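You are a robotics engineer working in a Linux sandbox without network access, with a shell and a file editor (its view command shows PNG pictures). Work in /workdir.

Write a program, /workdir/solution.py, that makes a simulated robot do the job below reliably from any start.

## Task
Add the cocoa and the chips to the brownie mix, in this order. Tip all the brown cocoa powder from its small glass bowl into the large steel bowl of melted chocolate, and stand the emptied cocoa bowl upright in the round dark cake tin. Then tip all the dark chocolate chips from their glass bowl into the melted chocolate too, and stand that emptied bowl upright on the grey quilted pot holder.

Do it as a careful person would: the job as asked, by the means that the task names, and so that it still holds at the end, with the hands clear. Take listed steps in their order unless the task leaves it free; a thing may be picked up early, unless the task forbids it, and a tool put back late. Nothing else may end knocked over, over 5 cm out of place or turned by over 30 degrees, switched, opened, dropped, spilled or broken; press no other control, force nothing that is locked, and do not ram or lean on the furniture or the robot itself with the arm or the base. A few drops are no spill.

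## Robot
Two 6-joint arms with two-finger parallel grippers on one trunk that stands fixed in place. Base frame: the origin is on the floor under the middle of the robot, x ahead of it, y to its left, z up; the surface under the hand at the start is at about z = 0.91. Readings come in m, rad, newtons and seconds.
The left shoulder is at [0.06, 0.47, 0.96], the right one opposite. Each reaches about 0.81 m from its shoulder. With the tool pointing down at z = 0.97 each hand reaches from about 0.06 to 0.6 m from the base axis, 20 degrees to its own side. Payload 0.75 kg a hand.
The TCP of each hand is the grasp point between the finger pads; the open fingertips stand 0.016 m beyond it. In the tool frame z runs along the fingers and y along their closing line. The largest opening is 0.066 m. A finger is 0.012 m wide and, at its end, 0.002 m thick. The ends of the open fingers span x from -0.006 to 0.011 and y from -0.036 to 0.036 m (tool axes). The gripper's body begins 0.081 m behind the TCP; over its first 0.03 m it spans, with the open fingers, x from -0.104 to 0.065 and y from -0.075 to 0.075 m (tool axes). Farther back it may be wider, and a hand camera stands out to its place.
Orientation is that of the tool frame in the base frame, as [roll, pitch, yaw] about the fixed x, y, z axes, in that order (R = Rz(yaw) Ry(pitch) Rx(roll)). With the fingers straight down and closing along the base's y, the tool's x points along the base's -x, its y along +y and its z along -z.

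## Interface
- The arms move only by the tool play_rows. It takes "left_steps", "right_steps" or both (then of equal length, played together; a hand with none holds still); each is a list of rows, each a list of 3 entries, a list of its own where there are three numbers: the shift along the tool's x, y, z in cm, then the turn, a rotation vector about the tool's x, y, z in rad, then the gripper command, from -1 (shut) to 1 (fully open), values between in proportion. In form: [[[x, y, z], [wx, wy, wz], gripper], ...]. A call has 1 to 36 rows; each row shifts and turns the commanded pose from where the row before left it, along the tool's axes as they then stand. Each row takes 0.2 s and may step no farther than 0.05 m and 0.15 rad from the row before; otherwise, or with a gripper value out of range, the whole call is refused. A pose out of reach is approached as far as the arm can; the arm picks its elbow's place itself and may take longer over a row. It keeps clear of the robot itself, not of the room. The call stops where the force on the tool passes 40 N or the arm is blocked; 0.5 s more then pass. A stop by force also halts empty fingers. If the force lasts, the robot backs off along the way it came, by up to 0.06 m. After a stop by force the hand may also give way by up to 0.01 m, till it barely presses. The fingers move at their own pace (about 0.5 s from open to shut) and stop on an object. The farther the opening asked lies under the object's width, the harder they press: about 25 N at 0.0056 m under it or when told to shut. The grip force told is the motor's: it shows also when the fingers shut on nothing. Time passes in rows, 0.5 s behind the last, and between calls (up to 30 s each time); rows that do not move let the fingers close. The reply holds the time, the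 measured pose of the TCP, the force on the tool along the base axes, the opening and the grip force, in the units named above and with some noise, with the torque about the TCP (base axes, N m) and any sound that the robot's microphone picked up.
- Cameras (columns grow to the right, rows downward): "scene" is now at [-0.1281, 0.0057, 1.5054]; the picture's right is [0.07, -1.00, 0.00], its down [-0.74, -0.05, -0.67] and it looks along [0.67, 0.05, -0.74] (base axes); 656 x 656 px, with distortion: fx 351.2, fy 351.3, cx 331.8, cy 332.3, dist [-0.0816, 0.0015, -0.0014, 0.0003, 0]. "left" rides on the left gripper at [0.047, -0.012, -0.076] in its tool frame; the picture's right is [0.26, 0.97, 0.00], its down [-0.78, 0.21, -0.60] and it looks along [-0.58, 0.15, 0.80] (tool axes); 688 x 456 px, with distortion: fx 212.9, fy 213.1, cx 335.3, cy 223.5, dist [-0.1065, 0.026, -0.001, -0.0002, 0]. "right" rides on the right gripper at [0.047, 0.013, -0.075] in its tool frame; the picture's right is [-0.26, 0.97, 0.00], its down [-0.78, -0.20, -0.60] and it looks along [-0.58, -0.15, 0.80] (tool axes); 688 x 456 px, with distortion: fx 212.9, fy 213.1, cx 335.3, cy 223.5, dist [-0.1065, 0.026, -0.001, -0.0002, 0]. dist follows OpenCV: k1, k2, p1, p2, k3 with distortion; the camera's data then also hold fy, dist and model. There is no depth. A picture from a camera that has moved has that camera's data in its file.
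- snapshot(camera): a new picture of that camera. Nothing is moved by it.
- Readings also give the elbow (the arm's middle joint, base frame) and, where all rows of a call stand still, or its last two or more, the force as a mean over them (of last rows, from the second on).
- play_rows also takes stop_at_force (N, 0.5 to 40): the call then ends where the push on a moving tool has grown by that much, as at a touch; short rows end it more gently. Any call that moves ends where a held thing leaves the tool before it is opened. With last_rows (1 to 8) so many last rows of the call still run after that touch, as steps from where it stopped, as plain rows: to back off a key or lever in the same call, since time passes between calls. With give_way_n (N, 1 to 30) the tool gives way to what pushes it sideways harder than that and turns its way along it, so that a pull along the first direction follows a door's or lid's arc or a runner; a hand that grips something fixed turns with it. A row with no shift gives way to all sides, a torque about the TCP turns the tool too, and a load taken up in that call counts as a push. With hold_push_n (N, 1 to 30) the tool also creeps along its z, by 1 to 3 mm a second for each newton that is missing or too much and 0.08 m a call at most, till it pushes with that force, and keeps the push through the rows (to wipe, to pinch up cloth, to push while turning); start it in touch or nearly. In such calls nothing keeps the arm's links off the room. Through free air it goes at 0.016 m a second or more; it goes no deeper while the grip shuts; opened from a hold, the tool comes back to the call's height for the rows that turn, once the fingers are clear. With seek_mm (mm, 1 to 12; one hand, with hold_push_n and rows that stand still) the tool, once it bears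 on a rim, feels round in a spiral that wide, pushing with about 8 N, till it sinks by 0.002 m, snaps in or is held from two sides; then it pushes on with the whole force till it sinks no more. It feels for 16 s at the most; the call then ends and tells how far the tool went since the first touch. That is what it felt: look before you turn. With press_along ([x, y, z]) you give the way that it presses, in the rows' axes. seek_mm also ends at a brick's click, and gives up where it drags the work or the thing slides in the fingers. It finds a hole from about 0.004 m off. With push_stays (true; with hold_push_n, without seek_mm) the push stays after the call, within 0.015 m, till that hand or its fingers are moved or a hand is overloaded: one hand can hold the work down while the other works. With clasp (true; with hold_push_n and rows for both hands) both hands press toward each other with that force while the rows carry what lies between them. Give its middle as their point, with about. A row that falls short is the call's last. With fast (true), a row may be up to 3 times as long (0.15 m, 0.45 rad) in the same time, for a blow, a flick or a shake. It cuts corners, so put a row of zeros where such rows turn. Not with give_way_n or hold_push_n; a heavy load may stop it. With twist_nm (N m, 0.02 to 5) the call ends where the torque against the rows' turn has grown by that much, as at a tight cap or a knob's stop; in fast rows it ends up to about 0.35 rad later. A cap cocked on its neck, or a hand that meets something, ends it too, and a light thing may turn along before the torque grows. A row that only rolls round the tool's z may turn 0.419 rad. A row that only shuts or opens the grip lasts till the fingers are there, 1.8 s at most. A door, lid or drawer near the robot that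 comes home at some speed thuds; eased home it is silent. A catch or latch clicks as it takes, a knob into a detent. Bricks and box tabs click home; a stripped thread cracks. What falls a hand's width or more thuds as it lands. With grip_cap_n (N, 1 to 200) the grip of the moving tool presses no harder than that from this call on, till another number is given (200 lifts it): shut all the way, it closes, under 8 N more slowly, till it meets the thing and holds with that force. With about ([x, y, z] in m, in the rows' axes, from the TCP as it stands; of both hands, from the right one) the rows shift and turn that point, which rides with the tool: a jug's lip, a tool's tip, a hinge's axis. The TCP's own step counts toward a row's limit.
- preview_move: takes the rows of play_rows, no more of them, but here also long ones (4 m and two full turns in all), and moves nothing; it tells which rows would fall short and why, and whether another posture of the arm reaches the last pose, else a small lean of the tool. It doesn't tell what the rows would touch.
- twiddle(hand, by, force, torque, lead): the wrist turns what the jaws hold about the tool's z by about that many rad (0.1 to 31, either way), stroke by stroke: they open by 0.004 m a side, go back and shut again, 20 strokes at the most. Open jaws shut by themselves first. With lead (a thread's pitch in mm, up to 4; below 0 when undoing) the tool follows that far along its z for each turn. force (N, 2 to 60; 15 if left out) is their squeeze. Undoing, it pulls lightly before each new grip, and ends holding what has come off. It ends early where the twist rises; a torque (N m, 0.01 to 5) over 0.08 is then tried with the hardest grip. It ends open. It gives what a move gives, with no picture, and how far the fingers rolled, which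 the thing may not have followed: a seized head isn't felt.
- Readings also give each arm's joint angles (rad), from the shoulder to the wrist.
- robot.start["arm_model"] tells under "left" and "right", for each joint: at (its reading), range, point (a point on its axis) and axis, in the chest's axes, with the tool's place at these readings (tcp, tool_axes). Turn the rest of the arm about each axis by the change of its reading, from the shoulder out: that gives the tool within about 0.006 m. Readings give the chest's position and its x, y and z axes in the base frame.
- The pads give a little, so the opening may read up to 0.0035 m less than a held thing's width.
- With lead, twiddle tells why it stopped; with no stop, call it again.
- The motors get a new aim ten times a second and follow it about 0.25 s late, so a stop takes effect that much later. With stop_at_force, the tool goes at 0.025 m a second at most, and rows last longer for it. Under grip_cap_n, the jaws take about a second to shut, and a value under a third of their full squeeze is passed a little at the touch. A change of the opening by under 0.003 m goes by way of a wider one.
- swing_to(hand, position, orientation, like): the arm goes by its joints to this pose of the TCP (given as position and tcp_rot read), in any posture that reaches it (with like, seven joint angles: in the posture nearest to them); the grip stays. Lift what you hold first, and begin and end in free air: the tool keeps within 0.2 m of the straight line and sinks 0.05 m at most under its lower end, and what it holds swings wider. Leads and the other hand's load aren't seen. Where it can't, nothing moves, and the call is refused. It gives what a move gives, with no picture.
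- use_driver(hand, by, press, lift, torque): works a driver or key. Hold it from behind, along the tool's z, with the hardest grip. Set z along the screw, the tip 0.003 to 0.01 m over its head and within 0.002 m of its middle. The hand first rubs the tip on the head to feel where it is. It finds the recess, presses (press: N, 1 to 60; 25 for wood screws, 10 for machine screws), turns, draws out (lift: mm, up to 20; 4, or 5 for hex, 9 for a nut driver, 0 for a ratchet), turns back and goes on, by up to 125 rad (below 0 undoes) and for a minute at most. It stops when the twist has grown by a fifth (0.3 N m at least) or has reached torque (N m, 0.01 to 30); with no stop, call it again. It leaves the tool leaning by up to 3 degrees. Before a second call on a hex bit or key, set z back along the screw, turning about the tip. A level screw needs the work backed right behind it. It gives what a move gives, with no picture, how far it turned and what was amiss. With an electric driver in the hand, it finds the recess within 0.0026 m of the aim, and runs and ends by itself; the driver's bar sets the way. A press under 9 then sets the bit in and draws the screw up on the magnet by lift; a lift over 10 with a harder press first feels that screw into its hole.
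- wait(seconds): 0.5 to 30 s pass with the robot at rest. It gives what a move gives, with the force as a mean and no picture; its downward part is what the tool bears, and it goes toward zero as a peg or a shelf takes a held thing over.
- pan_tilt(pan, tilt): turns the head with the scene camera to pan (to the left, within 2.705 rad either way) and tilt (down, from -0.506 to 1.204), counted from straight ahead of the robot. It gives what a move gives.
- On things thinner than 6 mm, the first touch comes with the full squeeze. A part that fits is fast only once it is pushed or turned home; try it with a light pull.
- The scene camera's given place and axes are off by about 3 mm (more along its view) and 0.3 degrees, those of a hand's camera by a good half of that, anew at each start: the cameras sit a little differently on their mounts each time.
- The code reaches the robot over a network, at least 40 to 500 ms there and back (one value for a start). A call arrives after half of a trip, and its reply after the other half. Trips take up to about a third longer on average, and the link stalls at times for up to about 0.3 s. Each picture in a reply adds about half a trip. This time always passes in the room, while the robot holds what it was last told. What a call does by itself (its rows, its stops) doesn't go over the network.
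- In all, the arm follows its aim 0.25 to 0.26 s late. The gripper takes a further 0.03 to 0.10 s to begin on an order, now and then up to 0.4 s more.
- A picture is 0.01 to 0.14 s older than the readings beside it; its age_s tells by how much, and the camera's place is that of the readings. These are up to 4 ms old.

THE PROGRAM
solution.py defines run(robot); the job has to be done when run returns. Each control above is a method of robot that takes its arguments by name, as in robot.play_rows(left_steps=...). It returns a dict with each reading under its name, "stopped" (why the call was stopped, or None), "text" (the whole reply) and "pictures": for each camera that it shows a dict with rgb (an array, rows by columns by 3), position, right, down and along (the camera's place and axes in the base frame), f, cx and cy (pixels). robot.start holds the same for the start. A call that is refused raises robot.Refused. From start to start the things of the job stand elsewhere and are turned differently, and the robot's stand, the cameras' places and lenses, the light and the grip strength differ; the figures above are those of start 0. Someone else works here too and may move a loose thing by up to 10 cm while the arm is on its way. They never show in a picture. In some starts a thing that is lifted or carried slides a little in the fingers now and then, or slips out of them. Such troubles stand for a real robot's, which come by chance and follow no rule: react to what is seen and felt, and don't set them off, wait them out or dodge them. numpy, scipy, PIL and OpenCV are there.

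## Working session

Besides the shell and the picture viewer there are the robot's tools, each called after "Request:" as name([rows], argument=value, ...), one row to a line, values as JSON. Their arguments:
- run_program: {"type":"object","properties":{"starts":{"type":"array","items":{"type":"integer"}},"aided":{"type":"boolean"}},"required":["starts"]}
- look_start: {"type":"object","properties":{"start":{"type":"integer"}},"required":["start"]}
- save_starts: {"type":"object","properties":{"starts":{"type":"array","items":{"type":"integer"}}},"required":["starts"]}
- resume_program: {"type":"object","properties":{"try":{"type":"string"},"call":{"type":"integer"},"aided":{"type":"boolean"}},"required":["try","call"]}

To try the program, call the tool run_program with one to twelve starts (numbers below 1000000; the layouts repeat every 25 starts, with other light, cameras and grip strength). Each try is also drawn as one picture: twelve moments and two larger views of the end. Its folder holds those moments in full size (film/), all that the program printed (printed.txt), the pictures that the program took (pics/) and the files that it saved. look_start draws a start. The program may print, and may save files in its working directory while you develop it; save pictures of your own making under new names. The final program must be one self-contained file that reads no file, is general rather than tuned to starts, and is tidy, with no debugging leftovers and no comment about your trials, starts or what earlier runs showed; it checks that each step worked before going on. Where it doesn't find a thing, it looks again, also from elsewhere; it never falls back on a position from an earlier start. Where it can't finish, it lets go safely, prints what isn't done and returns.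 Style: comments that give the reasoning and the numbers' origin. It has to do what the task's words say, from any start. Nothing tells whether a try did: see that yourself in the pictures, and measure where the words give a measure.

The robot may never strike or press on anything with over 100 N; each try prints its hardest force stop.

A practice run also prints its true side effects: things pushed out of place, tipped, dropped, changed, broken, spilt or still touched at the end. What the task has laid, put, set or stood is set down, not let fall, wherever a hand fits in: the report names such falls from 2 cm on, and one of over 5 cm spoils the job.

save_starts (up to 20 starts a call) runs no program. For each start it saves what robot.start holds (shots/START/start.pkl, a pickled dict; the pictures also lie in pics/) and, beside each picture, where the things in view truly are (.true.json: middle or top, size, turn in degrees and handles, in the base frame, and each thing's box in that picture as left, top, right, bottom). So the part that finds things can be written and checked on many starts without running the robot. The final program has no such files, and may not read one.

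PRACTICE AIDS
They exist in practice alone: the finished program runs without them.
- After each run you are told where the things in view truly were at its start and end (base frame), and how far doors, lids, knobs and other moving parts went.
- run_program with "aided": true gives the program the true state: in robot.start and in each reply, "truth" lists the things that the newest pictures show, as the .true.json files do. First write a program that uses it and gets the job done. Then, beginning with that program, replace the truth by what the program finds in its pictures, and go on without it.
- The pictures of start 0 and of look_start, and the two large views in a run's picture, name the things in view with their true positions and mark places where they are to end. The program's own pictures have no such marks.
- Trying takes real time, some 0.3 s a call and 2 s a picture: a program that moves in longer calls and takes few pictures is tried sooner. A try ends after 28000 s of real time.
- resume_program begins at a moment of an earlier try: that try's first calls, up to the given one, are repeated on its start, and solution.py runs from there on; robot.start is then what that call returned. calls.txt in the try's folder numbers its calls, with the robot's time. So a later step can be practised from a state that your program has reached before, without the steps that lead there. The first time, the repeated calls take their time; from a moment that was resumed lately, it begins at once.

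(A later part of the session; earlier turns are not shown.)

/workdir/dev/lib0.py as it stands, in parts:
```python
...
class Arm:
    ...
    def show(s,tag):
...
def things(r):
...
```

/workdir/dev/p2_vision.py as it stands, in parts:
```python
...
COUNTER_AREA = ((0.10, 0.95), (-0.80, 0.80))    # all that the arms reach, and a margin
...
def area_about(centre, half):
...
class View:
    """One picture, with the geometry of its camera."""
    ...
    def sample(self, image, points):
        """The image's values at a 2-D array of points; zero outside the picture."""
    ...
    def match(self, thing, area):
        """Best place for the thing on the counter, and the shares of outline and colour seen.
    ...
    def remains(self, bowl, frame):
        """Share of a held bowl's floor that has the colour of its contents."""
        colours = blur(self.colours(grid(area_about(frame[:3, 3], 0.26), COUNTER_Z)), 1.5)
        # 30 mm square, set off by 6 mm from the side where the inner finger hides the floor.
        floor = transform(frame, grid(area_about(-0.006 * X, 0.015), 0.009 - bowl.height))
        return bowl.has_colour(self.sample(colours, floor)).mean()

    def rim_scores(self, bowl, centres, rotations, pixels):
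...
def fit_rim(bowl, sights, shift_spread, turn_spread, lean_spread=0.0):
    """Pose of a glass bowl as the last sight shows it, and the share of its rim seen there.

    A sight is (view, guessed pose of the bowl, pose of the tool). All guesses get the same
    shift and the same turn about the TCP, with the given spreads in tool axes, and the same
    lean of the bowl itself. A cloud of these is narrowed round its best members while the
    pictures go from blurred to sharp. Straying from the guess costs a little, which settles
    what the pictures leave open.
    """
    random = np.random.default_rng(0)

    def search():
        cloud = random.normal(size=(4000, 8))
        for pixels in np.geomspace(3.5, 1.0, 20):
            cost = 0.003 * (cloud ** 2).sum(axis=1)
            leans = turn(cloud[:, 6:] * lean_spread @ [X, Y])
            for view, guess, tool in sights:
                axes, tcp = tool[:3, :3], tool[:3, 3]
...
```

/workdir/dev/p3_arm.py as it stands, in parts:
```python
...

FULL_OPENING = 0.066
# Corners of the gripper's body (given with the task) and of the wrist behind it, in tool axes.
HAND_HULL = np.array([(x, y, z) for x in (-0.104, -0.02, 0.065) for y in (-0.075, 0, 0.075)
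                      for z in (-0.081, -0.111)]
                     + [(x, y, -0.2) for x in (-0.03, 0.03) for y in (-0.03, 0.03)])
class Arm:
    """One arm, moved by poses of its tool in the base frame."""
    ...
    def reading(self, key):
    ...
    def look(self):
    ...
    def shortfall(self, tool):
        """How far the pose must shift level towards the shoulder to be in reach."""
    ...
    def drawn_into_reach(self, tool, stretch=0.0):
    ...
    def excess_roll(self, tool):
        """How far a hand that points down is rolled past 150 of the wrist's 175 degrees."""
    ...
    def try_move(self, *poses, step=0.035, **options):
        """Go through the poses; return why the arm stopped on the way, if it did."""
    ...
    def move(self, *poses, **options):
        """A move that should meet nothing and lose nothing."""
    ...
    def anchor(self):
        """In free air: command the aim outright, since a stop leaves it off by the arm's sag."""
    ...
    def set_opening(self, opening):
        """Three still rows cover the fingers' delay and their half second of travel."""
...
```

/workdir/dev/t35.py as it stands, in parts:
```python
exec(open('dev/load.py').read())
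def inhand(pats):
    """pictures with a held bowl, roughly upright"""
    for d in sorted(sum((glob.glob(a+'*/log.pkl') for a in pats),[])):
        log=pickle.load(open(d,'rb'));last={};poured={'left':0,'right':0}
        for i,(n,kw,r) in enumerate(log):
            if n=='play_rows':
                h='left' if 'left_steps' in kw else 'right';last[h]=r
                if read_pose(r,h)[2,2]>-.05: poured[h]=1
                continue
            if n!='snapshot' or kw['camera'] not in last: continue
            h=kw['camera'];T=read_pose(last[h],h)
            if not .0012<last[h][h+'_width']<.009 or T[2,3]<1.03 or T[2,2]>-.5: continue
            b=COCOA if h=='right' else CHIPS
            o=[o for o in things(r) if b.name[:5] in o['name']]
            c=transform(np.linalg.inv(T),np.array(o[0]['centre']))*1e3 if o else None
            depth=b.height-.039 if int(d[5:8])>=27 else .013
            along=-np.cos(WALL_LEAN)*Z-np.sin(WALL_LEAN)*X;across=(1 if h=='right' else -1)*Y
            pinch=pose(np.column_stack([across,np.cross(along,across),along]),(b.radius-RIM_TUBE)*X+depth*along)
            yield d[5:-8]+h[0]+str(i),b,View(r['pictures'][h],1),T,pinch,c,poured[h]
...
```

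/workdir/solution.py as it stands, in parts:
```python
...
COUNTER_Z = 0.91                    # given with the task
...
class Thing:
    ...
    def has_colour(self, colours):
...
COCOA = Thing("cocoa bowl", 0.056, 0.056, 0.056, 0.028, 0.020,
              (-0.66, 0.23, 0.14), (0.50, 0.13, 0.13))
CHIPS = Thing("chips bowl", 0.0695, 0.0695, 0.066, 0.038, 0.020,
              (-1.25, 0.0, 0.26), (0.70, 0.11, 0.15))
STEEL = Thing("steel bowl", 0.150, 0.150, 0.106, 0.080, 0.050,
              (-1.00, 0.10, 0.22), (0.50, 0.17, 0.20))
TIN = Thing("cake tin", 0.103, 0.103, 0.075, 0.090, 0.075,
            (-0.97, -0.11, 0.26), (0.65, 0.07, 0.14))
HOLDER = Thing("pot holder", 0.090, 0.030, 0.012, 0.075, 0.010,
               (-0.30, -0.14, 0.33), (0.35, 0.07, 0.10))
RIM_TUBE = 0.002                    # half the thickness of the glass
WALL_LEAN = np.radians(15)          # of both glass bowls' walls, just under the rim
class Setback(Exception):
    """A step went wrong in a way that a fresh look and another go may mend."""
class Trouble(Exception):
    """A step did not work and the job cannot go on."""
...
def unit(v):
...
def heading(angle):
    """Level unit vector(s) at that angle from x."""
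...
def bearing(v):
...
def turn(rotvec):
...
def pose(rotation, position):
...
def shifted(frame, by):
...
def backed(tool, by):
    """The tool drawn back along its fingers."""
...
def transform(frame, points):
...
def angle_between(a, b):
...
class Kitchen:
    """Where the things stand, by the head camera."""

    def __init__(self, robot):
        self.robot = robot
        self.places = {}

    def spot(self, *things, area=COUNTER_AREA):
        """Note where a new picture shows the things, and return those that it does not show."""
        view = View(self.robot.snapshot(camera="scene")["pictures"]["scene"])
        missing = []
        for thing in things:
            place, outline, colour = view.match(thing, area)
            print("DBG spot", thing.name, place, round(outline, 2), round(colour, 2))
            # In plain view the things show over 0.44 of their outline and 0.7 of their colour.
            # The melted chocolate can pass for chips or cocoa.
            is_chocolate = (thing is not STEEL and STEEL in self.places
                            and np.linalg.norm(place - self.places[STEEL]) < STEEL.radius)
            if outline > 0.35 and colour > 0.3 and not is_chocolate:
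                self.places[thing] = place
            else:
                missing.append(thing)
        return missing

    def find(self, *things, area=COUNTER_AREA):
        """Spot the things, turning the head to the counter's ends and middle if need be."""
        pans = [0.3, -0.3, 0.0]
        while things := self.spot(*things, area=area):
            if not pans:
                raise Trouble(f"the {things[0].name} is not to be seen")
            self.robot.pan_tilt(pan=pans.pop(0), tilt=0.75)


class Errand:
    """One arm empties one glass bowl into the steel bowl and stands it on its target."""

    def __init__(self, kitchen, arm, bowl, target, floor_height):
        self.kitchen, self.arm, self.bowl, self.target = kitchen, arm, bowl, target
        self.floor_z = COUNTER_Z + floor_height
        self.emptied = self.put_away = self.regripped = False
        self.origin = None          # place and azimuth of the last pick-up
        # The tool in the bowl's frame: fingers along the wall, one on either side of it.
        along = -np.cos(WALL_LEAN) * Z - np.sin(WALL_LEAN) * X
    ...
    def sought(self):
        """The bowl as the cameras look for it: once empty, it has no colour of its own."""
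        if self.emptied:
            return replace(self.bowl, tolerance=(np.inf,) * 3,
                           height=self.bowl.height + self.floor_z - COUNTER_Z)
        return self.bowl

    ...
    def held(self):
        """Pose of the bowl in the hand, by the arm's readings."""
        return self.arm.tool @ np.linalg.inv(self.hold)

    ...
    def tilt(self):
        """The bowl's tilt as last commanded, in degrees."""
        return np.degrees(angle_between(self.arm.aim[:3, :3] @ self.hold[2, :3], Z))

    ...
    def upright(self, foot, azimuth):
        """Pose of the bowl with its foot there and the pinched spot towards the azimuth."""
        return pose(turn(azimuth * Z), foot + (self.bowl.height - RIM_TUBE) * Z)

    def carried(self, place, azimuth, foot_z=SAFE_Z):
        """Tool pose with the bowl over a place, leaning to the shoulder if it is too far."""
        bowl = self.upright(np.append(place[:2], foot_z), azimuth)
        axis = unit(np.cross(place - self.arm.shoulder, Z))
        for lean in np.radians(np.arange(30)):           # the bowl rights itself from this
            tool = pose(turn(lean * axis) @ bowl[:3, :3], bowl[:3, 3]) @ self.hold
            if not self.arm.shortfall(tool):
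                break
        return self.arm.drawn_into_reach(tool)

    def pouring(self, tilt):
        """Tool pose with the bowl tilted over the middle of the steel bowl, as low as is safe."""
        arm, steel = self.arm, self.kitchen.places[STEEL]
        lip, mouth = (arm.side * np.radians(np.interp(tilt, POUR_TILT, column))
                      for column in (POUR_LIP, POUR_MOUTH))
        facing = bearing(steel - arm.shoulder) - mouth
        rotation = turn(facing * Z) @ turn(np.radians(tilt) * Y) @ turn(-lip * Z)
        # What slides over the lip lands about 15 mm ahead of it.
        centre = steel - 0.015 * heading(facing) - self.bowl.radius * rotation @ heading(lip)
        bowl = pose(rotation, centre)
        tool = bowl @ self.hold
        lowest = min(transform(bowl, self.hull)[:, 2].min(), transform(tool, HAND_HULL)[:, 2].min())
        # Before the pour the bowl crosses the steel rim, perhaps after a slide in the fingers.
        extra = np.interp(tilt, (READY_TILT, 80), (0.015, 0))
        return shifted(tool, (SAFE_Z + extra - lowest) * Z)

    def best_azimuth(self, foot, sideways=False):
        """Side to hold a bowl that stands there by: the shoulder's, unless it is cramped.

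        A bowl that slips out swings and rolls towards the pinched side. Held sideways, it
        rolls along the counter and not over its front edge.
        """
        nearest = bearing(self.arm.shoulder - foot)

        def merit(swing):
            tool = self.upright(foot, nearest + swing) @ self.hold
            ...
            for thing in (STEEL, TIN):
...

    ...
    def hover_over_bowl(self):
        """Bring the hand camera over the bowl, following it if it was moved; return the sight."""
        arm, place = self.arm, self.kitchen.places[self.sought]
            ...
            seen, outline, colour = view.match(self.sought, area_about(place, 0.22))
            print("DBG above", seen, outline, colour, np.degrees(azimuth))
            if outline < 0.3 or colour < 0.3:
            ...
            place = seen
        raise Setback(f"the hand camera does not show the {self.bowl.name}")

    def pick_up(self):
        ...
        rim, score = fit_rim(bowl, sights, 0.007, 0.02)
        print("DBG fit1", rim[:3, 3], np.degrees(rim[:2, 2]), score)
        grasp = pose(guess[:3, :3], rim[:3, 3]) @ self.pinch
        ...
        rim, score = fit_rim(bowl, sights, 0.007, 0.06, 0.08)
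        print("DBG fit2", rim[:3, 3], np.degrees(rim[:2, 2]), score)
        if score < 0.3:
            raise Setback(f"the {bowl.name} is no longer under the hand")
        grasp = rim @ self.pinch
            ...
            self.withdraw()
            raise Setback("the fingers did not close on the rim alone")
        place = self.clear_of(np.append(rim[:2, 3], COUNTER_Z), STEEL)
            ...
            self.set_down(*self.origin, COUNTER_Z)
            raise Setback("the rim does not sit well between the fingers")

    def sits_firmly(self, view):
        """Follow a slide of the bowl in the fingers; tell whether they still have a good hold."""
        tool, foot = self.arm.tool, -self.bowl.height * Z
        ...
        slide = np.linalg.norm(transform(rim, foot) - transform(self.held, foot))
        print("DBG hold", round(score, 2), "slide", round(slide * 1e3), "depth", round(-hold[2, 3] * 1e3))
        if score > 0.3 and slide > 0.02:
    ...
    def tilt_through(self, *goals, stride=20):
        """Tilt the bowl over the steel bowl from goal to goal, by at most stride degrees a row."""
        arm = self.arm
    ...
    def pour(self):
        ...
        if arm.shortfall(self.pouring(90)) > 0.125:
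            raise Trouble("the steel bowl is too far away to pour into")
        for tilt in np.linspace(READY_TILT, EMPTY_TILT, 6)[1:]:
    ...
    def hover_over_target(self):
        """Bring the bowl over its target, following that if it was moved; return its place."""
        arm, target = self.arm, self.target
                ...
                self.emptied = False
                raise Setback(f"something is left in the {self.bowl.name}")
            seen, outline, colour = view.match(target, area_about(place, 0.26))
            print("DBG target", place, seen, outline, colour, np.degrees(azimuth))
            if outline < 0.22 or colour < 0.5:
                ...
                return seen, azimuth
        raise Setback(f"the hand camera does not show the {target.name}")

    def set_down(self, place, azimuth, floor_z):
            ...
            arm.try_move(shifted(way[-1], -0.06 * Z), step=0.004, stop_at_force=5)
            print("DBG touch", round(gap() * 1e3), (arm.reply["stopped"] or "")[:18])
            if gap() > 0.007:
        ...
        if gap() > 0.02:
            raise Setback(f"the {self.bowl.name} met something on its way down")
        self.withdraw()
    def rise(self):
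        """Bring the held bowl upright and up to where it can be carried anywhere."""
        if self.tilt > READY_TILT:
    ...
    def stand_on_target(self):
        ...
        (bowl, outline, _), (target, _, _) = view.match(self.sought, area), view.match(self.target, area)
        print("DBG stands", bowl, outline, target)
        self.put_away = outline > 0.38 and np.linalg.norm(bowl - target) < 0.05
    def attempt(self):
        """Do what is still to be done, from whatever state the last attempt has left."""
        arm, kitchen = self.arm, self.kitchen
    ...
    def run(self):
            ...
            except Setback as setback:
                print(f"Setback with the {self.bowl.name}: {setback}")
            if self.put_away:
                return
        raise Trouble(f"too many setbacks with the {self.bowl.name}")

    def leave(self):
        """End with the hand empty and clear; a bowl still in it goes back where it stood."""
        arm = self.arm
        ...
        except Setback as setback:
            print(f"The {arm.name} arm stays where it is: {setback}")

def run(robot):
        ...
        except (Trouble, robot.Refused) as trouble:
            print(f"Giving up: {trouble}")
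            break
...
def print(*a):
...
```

```bash
cd /workdir && cp dev/p4_job.py dev/old_p4_027.txt && cat > dev/p4_job.py <<'E'
# ---------------------------------------------------------------- the job

# The steel bowl is the tallest thing on the way. The arm sags by up to 25 mm as it moves
# and reads up to 10 mm wrong, so whatever is told to stay above this level clears it.
SAFE_Z = COUNTER_Z + STEEL.height + 0.05
# The TCP over the bowl's foot. The fingertips, 16 mm beyond it, end just above the contents:
# the deeper the pinch, the farther the bowl can slide in it and still be held.
PINCH_HEIGHT = 0.039
ON_TARGET = 0.055                   # this near its middle, a bowl is in the tin or on the holder
MOVED = 0.035                       # two cameras agree better than this on a thing at rest

# The pour, in degrees. The contents begin to run at a tilt of about 80. LIP is the angle
# round the rim from the fingers to the lowest spot: pouring sideways reaches farthest, and
# rolling the hand on top later on keeps it clear of the steel bowl. MOUTH is the angle from
# the arm's direction to the way the mouth faces: it keeps the wrist bent and within its range.
POUR_TILT = (0, 55, 80, 105, 125, 160)
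POUR_LIP = (95, 103, 128, 158, 172, 178)
POUR_MOUTH = (95, 106, 118, 127, 130, 130)
CARRY_TILT = 20
READY_TILT = 55                     # nothing runs out yet
EMPTY_TILT = 128                    # all that is loose has run out
FULL_TILT = 148                     # the floor overhangs, even if the wrist sags by 10


class Kitchen:
    """Where the things stand, by the head camera."""

    def __init__(self, robot):
        self.robot = robot
        self.places = {}

    def spot(self, *things, area=COUNTER_AREA):
        """Note where a new picture shows the things, and return those that it does not show."""
        view = View(self.robot.snapshot(camera="scene")["pictures"]["scene"])
        missing = []
        for thing in things:
            place, outline, colour = view.match(thing, area)
            print("DBG spot", thing.name, place, round(outline, 2), round(colour, 2))
            # The melted chocolate can pass for chips or cocoa.
            is_chocolate = (thing is not STEEL and STEEL in self.places
                            and np.linalg.norm(place - self.places[STEEL]) < STEEL.radius)
            # In plain view the things show over 0.44 of their outline and 0.7 of their colour.
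            if outline > 0.35 and colour > 0.3 and not is_chocolate:
                self.places[thing] = place
            else:
                missing.append(thing)
        return missing

    def find(self, *things, area=COUNTER_AREA):
        """Spot the things, turning the head to the counter's ends and middle if need be."""
        pans = [0.3, -0.3, 0.0]
        while things := self.spot(*things, area=area):
            if not pans:
                raise Trouble(f"the {things[0].name} is not to be seen")
            self.robot.pan_tilt(pan=pans.pop(0), tilt=0.75)


class Errand:
    """One arm empties one glass bowl into the steel bowl and stands it on its target."""

    def __init__(self, kitchen, arm, bowl, target, floor_height):
        self.kitchen, self.arm, self.bowl, self.target = kitchen, arm, bowl, target
        self.floor_z = COUNTER_Z + floor_height
        self.emptied = self.seen_empty = self.put_away = False
        self.pours = self.regrips = 0
        self.origin = None          # place and azimuth of the last pick-up
        self.depth = bowl.height - PINCH_HEIGHT
        # The tool in the bowl's frame: fingers along the wall, one on either side of it.
        along = -np.cos(WALL_LEAN) * Z - np.sin(WALL_LEAN) * X
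        across = arm.side * Y
        self.pinch = pose(np.column_stack([across, np.cross(along, across), along]),
                          (bowl.radius - RIM_TUBE) * X + self.depth * along)
        self.hold = self.pinch      # the same, as last measured in the hand
        # The glass from rim to foot, in shares of its radius and height.
        self.hull = np.array([bowl.radius * wide * spoke - bowl.height * deep * Z
                              for spoke in heading(np.radians(np.arange(0, 360, 15)))
                              for wide, deep in ((1, 0), (0.9, 0.4), (0.75, 0.75), (0.45, 1))])

    @property
    def sought(self):
        """The bowl as the cameras look for it: once empty, it has no colour of its own."""
        if self.emptied:
            return replace(self.bowl, tolerance=(np.inf,) * 3,
                           height=self.bowl.height + self.floor_z - COUNTER_Z)
        return self.bowl

    @property
    def held(self):
        """Pose of the bowl in the hand, by the arm's readings."""
        return self.arm.tool @ np.linalg.inv(self.hold)

    @property
    def tilt(self):
        """The bowl's tilt as last commanded, in degrees."""
        return np.degrees(angle_between(self.arm.aim[:3, :3] @ self.hold[2, :3], Z))

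    # ---- poses

    def upright(self, foot, azimuth):
        """Pose of the bowl with its foot there and the pinched spot towards the azimuth."""
        return pose(turn(azimuth * Z), foot + (self.bowl.height - RIM_TUBE) * Z)

    def carried(self, place, azimuth, foot_z=SAFE_Z):
        """Tool pose with the bowl over a place, leaning to the shoulder if it is too far."""
        bowl = self.upright(np.append(place[:2], foot_z), azimuth)
        axis = unit(np.cross(place - self.arm.shoulder, Z))
        for lean in np.radians(np.arange(30)):           # the bowl rights itself from this
            tool = pose(turn(lean * axis) @ bowl[:3, :3], bowl[:3, 3]) @ self.hold
            if not self.arm.shortfall(tool):
                break
        return self.arm.drawn_into_reach(tool)

    def pouring(self, tilt):
        """Tool pose with the bowl tilted over the middle of the steel bowl, as low as is safe."""
        arm, steel = self.arm, self.kitchen.places[STEEL]
        lip, mouth = (arm.side * np.radians(np.interp(tilt, POUR_TILT, column))
                      for column in (POUR_LIP, POUR_MOUTH))
        facing = bearing(steel - arm.shoulder) - mouth
        rotation = turn(facing * Z) @ turn(np.radians(tilt) * Y) @ turn(-lip * Z)
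        # What slides over the lip lands about 15 mm ahead of it.
        centre = steel - 0.015 * heading(facing) - self.bowl.radius * rotation @ heading(lip)
        bowl = pose(rotation, centre)
        tool = bowl @ self.hold
        lowest = min(transform(bowl, self.hull)[:, 2].min(), transform(tool, HAND_HULL)[:, 2].min())
        # Before the pour the bowl crosses the steel rim, perhaps after a slide in the fingers.
        extra = np.interp(tilt, (READY_TILT, 80), (0.015, 0))
        return shifted(tool, (SAFE_Z + extra - lowest) * Z)

    def best_azimuth(self, foot, near_edge=False):
        """Side to hold a bowl that stands there by: the shoulder's, unless it is cramped.

        A bowl that slips out swings and rolls towards the pinched side. Near the counter's
        front edge, that side should face 45 degrees (cosine 0.7) or more away from it.
        """
        nearest = bearing(self.arm.shoulder - foot)

        def merit(swing):
            tool = self.upright(foot, nearest + swing) @ self.hold
            points = transform(tool, HAND_HULL)
            room = 0.03                                  # more than this is no better
            for thing in (STEEL, TIN):
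                offsets = points - self.kitchen.places[thing]
                beside = np.hypot(offsets[:, 0], offsets[:, 1]) - thing.radius
                room = min(room, np.maximum(beside, offsets[:, 2] - thing.height).min())
            frontal = max(-np.cos(nearest + swing) - 0.7, 0) if near_edge else 0
            # The small weights let the wishes decide only where room and reach are equal.
            return (room - self.arm.shortfall(tool) - self.arm.excess_roll(tool)
                    - 0.005 * abs(swing) - 0.02 * frontal)

        return nearest + max(np.radians(np.arange(-60, 61, 2)), key=merit)

    def clear_of(self, place, *things):
        """A place nearby where the bowl can go up and down 20 mm clear of the things' rims."""
        for thing in things * 3:        # giving way to one may bring it nearer to another
            away = place - self.kitchen.places[thing]
            gap = np.linalg.norm(away) - thing.radius - self.bowl.radius
            place = place + max(0.02 - gap, 0) * unit(away)
        return place

    # ---- picking up

    def hover_over_bowl(self):
        """Bring the hand camera over the bowl, following it if it was moved; return the sight."""
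        arm, place = self.arm, self.kitchen.places[self.sought]
        for _ in range(4):
            azimuth = self.best_azimuth(place, near_edge=True)
            rim = self.upright(place, azimuth)
            grasp = rim @ self.pinch
            # With the lens 0.17 over the rim, the fingertips clear the steel bowl. The camera
            # looks aslant, so it stands back by 0.02.
            above = shifted(grasp, rim[:3, 3] + 0.17 * Z - transform(grasp, arm.lens - 0.02 * X))
            arm.move(arm.drawn_into_reach(above))
            view = arm.look()
            # The area holds the whole bowl even if it was moved by 10 cm.
            seen, outline, colour = view.match(self.sought, area_about(place, 0.22))
            print("DBG above", seen, outline, colour, np.degrees(azimuth))
            if outline < 0.3 or colour < 0.3:            # in plain view both are over 0.5
                break
            if np.linalg.norm(seen - place) < MOVED:
                return view, self.upright(seen, azimuth), arm.tool
            place = seen
        raise Setback(f"the hand camera does not show the {self.bowl.name}")

    def pinch_rim(self):
        """Shut the fingers on the rim; return the bowl's place and the azimuth of the pinch."""
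        arm, bowl = self.arm, self.bowl
        self.hold = self.pinch
        arm.opening = 0.04                               # 18 mm to spare on either side
        sights = [self.hover_over_bowl()]
        guess = sights[0][1]
        # The spreads are the errors of the arm's readings. Seen from above, the rim hardly
        # shows a tilt, so little turn is allowed until a second, slanted sight is added.
        rim, _ = fit_rim(bowl, sights, 0.007, 0.02)
        print("DBG fit1", rim[:3, 3], np.degrees(rim[:2, 2]), _)
        grasp = pose(guess[:3, :3], rim[:3, 3]) @ self.pinch
        # Down along the fingers, until their tips are 11 mm short of the rim.
        arm.move(*(backed(grasp, self.depth + TIPS + gap) for gap in (0.05, 0.011)), step=0.025)
        sights.append((arm.look(), guess, arm.tool))
        rim, score = fit_rim(bowl, sights, 0.007, 0.06, lean_spread=0.08)
        print("DBG fit2", rim[:3, 3], np.degrees(rim[:2, 2]), score)
        if score < 0.28:                                 # a rim shows 0.35 to 0.6 from here
            raise Setback(f"the {bowl.name} is no longer under the hand")
        grasp = rim @ self.pinch
        # Friction halts the sinking hand 4 mm short.
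        arm.move(backed(grasp, self.depth + TIPS), backed(grasp, -0.004), step=0.012)
        arm.look()  # DBG
        arm.set_opening(0)
        if not arm.holds_glass or arm.reading("width") > 4 * RIM_TUBE:
            self.withdraw()
            raise Setback("the fingers did not close on the rim alone")
        return np.append(rim[:2, 3], COUNTER_Z), bearing(guess[:3, 0])

    def pick_up(self):
        """Pinch the bowl and lift it, inward from the counter's edge that it stands close to."""
        place, azimuth = self.pinch_rim()
        place = self.clear_of(place, STEEL)
        self.origin = place, azimuth
        inward = self.clear_of(place + 0.07 * X, TIN, STEEL)
        self.arm.move(self.carried(place, azimuth, COUNTER_Z + 0.02),
                      self.carried(inward, azimuth), step=0.025)
        if not self.sits_firmly(self.arm.look()) and self.regrips < 2:
            self.regrips += 1
            self.set_down(place, azimuth, COUNTER_Z)
            raise Setback("the rim does not sit well between the fingers")

    def sits_firmly(self, view):
        """Follow a slide of the bowl in the fingers; tell whether they still have a good hold."""
        tool, foot = self.arm.tool, -self.bowl.height * Z
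        # In a pinch the glass can slide along the fingers and swing about their closing line.
        # The search starts three times along them, since the glass has several like edges.
        guesses = [shifted(self.held, slide * tool[:3, 2]) for slide in (0, 0.012, 0.024)]
        rim, score = max((fit_rim(self.bowl, [(view, guess, tool)], (0.003, 0.001, 0.005),
                                  (0.05, 0.12, 0.03)) for guess in guesses), key=lambda fit: fit[1])
        slide = np.linalg.norm(transform(rim, foot) - transform(self.held, foot))
        print("DBG hold", round(score, 2), "slide", round(slide * 1e3), "depth", round(-(np.linalg.inv(rim) @ tool)[2, 3] * 1e3))
        if score > 0.3 and slide > 0.02:                 # less is within the error of the fit
            self.hold = np.linalg.inv(rim) @ tool
        return self.hold[2, 3] < 0                       # the TCP is still under the rim

    # ---- pouring

    def rise(self):
        """Bring the held bowl upright and up to where it can be carried anywhere."""
        if self.tilt > READY_TILT:
            self.tilt_through(CARRY_TILT)
        elif self.arm.aim[2, 3] < SAFE_Z:
            self.arm.move(self.carried(self.held[:3, 3], bearing(self.held[:3, 0])), step=0.02)
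        self.arm.anchor()

    def step_back_and_find(self, thing):
        """Take the held bowl out of the head camera's way, and look for the thing again."""
        self.arm.move(self.carried(*self.origin))
        self.kitchen.find(thing)

    def tilt_through(self, *goals, stride=20):
        """Tilt the bowl over the steel bowl from goal to goal, by at most stride degrees a row."""
        arm = self.arm
        tilts = [max(self.tilt, CARRY_TILT)]
        for goal in goals:
            tilts += list(np.linspace(tilts[-1], goal, 2 + int(abs(goal - tilts[-1]) / stride))[1:])
        # Landing 4 cm short of the middle does no harm; beyond that the elbow straightens more.
        stretch = np.clip(arm.shortfall(self.pouring(90)) - 0.04, 0, 0.02)
        arm.move(*(arm.drawn_into_reach(self.pouring(tilt), stretch * (tilt > READY_TILT))
                   for tilt in tilts))

    def pour(self):
        """Tip the bowl out, once a last look has shown that the steel bowl is still under it."""
        arm, kitchen = self.arm, self.kitchen
        for _ in range(3):
            aimed_at = kitchen.places[STEEL]
            self.tilt_through(READY_TILT)
            if kitchen.spot(STEEL):
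                self.step_back_and_find(STEEL)
                self.tilt_through(READY_TILT)
            if np.linalg.norm(kitchen.places[STEEL] - aimed_at) < MOVED:
                break
        if arm.shortfall(self.pouring(90)) > STEEL.radius - 0.025:
            raise Trouble("the steel bowl is too far away to pour into")
        # About 15 degrees a call: each ends with a pause, in which the contents run off.
        for tilt in np.linspace(READY_TILT, EMPTY_TILT, 6)[1:]:
            self.tilt_through(tilt, stride=4)
        self.emptied = True
        self.pours += 1
        arm.look()  # DBG
        # Two nods, nearly upside down, shake out the last crumbs.
        self.tilt_through(FULL_TILT, FULL_TILT - 8, FULL_TILT, FULL_TILT - 8, FULL_TILT)

    def check_empty(self, view):
        """Have the bowl tipped again, twice at most, while something shows on its floor."""
        self.seen_empty = view.remains(self.bowl, self.held) < 0.03      # about one chip
        if not self.seen_empty and self.pours < 3:
            self.emptied = False
            raise Setback(f"something is left in the {self.bowl.name}")

    # ---- putting away

    def hover_over_target(self):
        """Bring the bowl over its target, following that if it was moved; return its place."""
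        arm, target = self.arm, self.target
        self.rise()
        for _ in range(4):
            place = self.kitchen.places[target]
            azimuth = self.best_azimuth(np.append(place[:2], self.floor_z))
            arm.move(self.carried(place, azimuth))
            view = arm.look()
            self.sits_firmly(view)
            self.check_empty(view)
            # The area holds the whole target even if it was moved by 10 cm.
            seen, outline, colour = view.match(target, area_about(place, 0.26))
            print("DBG target", place, seen, outline, colour, np.degrees(azimuth))
            # The picture's edge, the fingers and the glass leave about a third of the outline.
            if outline < 0.22 or colour < 0.5:
                self.step_back_and_find(target)
                continue
            self.kitchen.places[target] = seen
            if np.linalg.norm(seen - place) < MOVED:
                return seen, azimuth
        raise Setback(f"the hand camera does not show the {target.name}")

    def set_down(self, place, azimuth, floor_z):
        """Lower the bowl until it stands on the floor at that height, and let go of it."""
        arm = self.arm

        def gap():
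            return transform(self.held, self.hull)[:, 2].min() - floor_z

        # The gap reads up to 15 mm wrong, so the last 35 mm are gone by touch.
        way = [self.carried(place, azimuth, z) for z in np.linspace(SAFE_Z, floor_z + 0.035, 8)]
        arm.move(*way)
        # The joints' friction can pass for a touch. A touch that comes early is tested with
        # a plain move to just over the floor, and the bowl stands once it sinks no further.
        for _ in range(4):
            before = gap()
            arm.try_move(shifted(way[-1], -0.06 * Z), step=0.004, stop_at_force=5)
            print("DBG touch", round(gap() * 1e3), (arm.reply["stopped"] or "")[:18])
            if gap() > 0.007:
                arm.try_move(shifted(way[-1], -0.032 * Z), step=0.004)
            if before - gap() < 0.003:
                break
        arm.look()  # DBG
        if gap() > 0.025:
            raise Setback(f"the {self.bowl.name} met something on its way down")
        self.withdraw()

    def withdraw(self):
        """Let go, and take the hand out along the fingers and up."""
        arm = self.arm
        if arm.opening == 0:
            arm.set_opening(0.022)                       # wider, a finger would push the tin
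        if arm.aim[2, 3] < SAFE_Z:
            clear = backed(arm.aim, self.depth + TIPS + 0.02)
            clear_above = shifted(clear, max(SAFE_Z + 0.02 - clear[2, 3], 0) * Z)
            arm.move(clear, arm.drawn_into_reach(clear_above), step=0.02)

    def stand_on_target(self):
        """Set the bowl down on its target, and see from above that it stands there."""
        place, azimuth = self.hover_over_target()
        if self.target is TIN:                           # room for the outer finger
            place = place - 0.01 * heading(azimuth)
        self.set_down(self.clear_of(place, STEEL), azimuth, self.floor_z)
        view, area = self.arm.look(), area_about(place, 0.26)
        bowl, outline, _ = view.match(self.sought, area)
        target, _, _ = view.match(self.target, area)
        print("DBG stands", bowl, outline, target)
        # Only an upright bowl shows a level circle of its size: half of it or more.
        self.put_away = outline > 0.38 and np.linalg.norm(bowl - target) < ON_TARGET

    # ---- the errand as a whole

    def attempt(self):
        """Do what is still to be done, from whatever state the last attempt has left."""
        arm, kitchen = self.arm, self.kitchen
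        if not arm.holds_glass:
            self.withdraw()
            arm.move(arm.home)
            arm.anchor()
            if self.emptied:
                kitchen.find(STEEL, self.target)
                target = kitchen.places[self.target]
                # Other round things would pass for bare glass, so look only along its way.
                kitchen.find(self.sought, area=area_about((target + self.origin[0]) / 2, 0.32))
                self.put_away = np.linalg.norm(kitchen.places[self.sought] - target) < ON_TARGET
                if self.put_away:
                    return
            else:
                kitchen.find(STEEL, self.target, self.bowl)
            self.pick_up()
        if not self.emptied:
            self.rise()
            self.pour()
        self.stand_on_target()

    def run(self):
        for _ in range(8):
            try:
                self.attempt()
            except Setback as setback:
                print(f"Setback with the {self.bowl.name}: {setback}")
            if self.put_away:
                return
        raise Trouble(f"too many setbacks with the {self.bowl.name}")

    def leave(self):
        """End with the hand empty and clear; a bowl still in it goes back where it stood."""
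        arm = self.arm
        try:
            if arm.holds_glass:
                self.rise()
                self.set_down(*self.origin, COUNTER_Z)
            self.withdraw()
            arm.move(arm.home)
        except Setback as setback:
            print(f"The {arm.name} arm stays where it is: {setback}")

    def report(self):
        if not self.emptied:
            print(f"Not done: the {self.bowl.name} is not emptied into the steel bowl")
        elif not self.seen_empty:
            print(f"Not certain: something may be left in the {self.bowl.name}")
        if not self.put_away:
            print(f"Not done: the {self.bowl.name} does not stand at the {self.target.name}")


def run(robot):
    kitchen = Kitchen(robot)
    # The cocoa and the tin stand on the robot's right, the chips and the holder on its left.
    # The tin's floor is 4 mm thick.
    errands = (Errand(kitchen, Arm(robot, "right"), COCOA, TIN, 0.004),
               Errand(kitchen, Arm(robot, "left"), CHIPS, HOLDER, HOLDER.height))
    for errand in errands:
        try:
            errand.run()
        except (Trouble, robot.Refused) as trouble:
            print(f"Giving up: {trouble}")
            break
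        finally:
            errand.leave()
    robot.snapshot(camera="scene")  # DBG
    for errand in errands:
        errand.report()
E
python3 - <<'E'
def rep(p,a,b):
    s=open(p).read();assert s.count(a)==1,a;open(p,'w').write(s.replace(a,b))
rep('dev/p3_arm.py',"FULL_OPENING = 0.066\n","FULL_OPENING = 0.066\nTIPS = 0.016                        # the fingertips beyond the TCP\n")
rep('dev/p2_vision.py',"""        return bowl.has_colour(self.sample(colours, floor)).mean()
""","""        # Thin fringes of the dark rim have the chips' colour too; a chip is 13 pixels wide.
        alike = cv2.erode(bowl.has_colour(colours).astype(np.float32), np.ones((5, 5)))
        return self.sample(alike, floor).mean()
""")
rep('dev/p2_vision.py',"""    pictures go from blurred to sharp. Straying from the guess costs a little, which settles
    what the pictures leave open.
""","""    pictures go from blurred to sharp. Straying from the guess costs a little, which settles
    what the pictures leave open. A search may settle on a wrong edge, the more easily the more
    pictures there are, so there is one search for each and the best one counts.
""")
E
cat dev/p[0-9]_*.py > solution.py; python3 -c "import solution"; cat dev/mk_inject.py | head -70
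```

```text
import pickle,glob
def mk(M):
    modes=[([round(float(v),3) for v in pickle.load(open(f'shots/{s}/start.pkl','rb'))['pictures']['scene']['position']],m) for s,m in M.items()]
    open('solution.py','w').write(''.join(open(f).read() for f in sorted(glob.glob('dev/p[0-9]_*.py')))+f'MODES={modes!r}\n'+open('dev/inject.py').read())
```

```bash
cd /workdir && python3 - <<'E'
def rep(p,a,b):
    s=open(p).read();assert s.count(a)==1,a;open(p,'w').write(s.replace(a,b))
rep('dev/p4_job.py',"        # About 15 degrees a call: each ends with a pause, in which the contents run off.\n","        # About 15 degrees a call: a long one may be broken off, and the pauses let it all run off.\n")
E
cat > dev/t38.py <<'E'
exec(open('dev/load.py').read())
R={'cocoa':[],'chips':[]}
for d in sorted(sum((glob.glob(a+'*/log.pkl') for a in sys.argv[1:]),[])):
    log=pickle.load(open(d,'rb'));r=log[-1][2]
    if 'scene' not in r.get('pictures',{}): continue
    v=View(r['pictures']['scene'])
    for k,b,t,f in(('cocoa',COCOA,TIN,.004),('chips',CHIPS,HOLDER,.012)):
        o=[o for o in things(r) if k in o['name']];o0=[o for o in things(log[0][2]) if k in o['name']]
        if not o or o[0]['centre'][2]<.9: continue
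        tg=v.match(t,COUNTER_AREA)
        p,ol,_=v.match(replace(b,tolerance=(np.inf,)*3,height=b.height+f),area_about((tg[0]+o0[0]['centre'])/2,.32))
        e=np.linalg.norm(p[:2]-o[0]['centre'][:2])*1e3
        R[k].append((e,ol,tg[1],tg[2],np.linalg.norm(p-tg[0])*1e3))
        if e>20 or ol<.37 or tg[1]<.37: print(d,k,np.round(R[k][-1],2))
for k in R: print(k,len(R[k]),'\n',np.percentile(R[k],[0,10,50,90,100],axis=0).T.round(2))
E
python3 dev/t38.py runs/016 runs/019 runs/022 runs/027
```

```text
runs/027_start8/log.pkl cocoa [243.61   0.4    0.67   0.97 237.02]
cocoa 36 
 [[  2.06   3.42   5.7    9.47 243.61]
 [  0.39   0.4    0.5    0.7    0.74]
 [  0.62   0.66   0.7    0.75   0.75]
 [  0.97   0.98   0.99   1.     1.  ]
 [  4.95   7.57  15.01 233.58 258.53]]
chips 34 
 [[  0.5    2.99   6.02  11.99  14.04]
 [  0.46   0.5    0.56   0.65   0.7 ]
 [  0.61   0.62   0.67   0.73   0.76]
 [  0.96   0.97   0.98   1.     1.  ]
 [  3.81  10.9   24.4  224.5  296.9 ]]
```

```bash
cd /workdir && cat dev/p[0-9]_*.py > solution.py; python3 -c "import solution"
```

```text
(no output)
```

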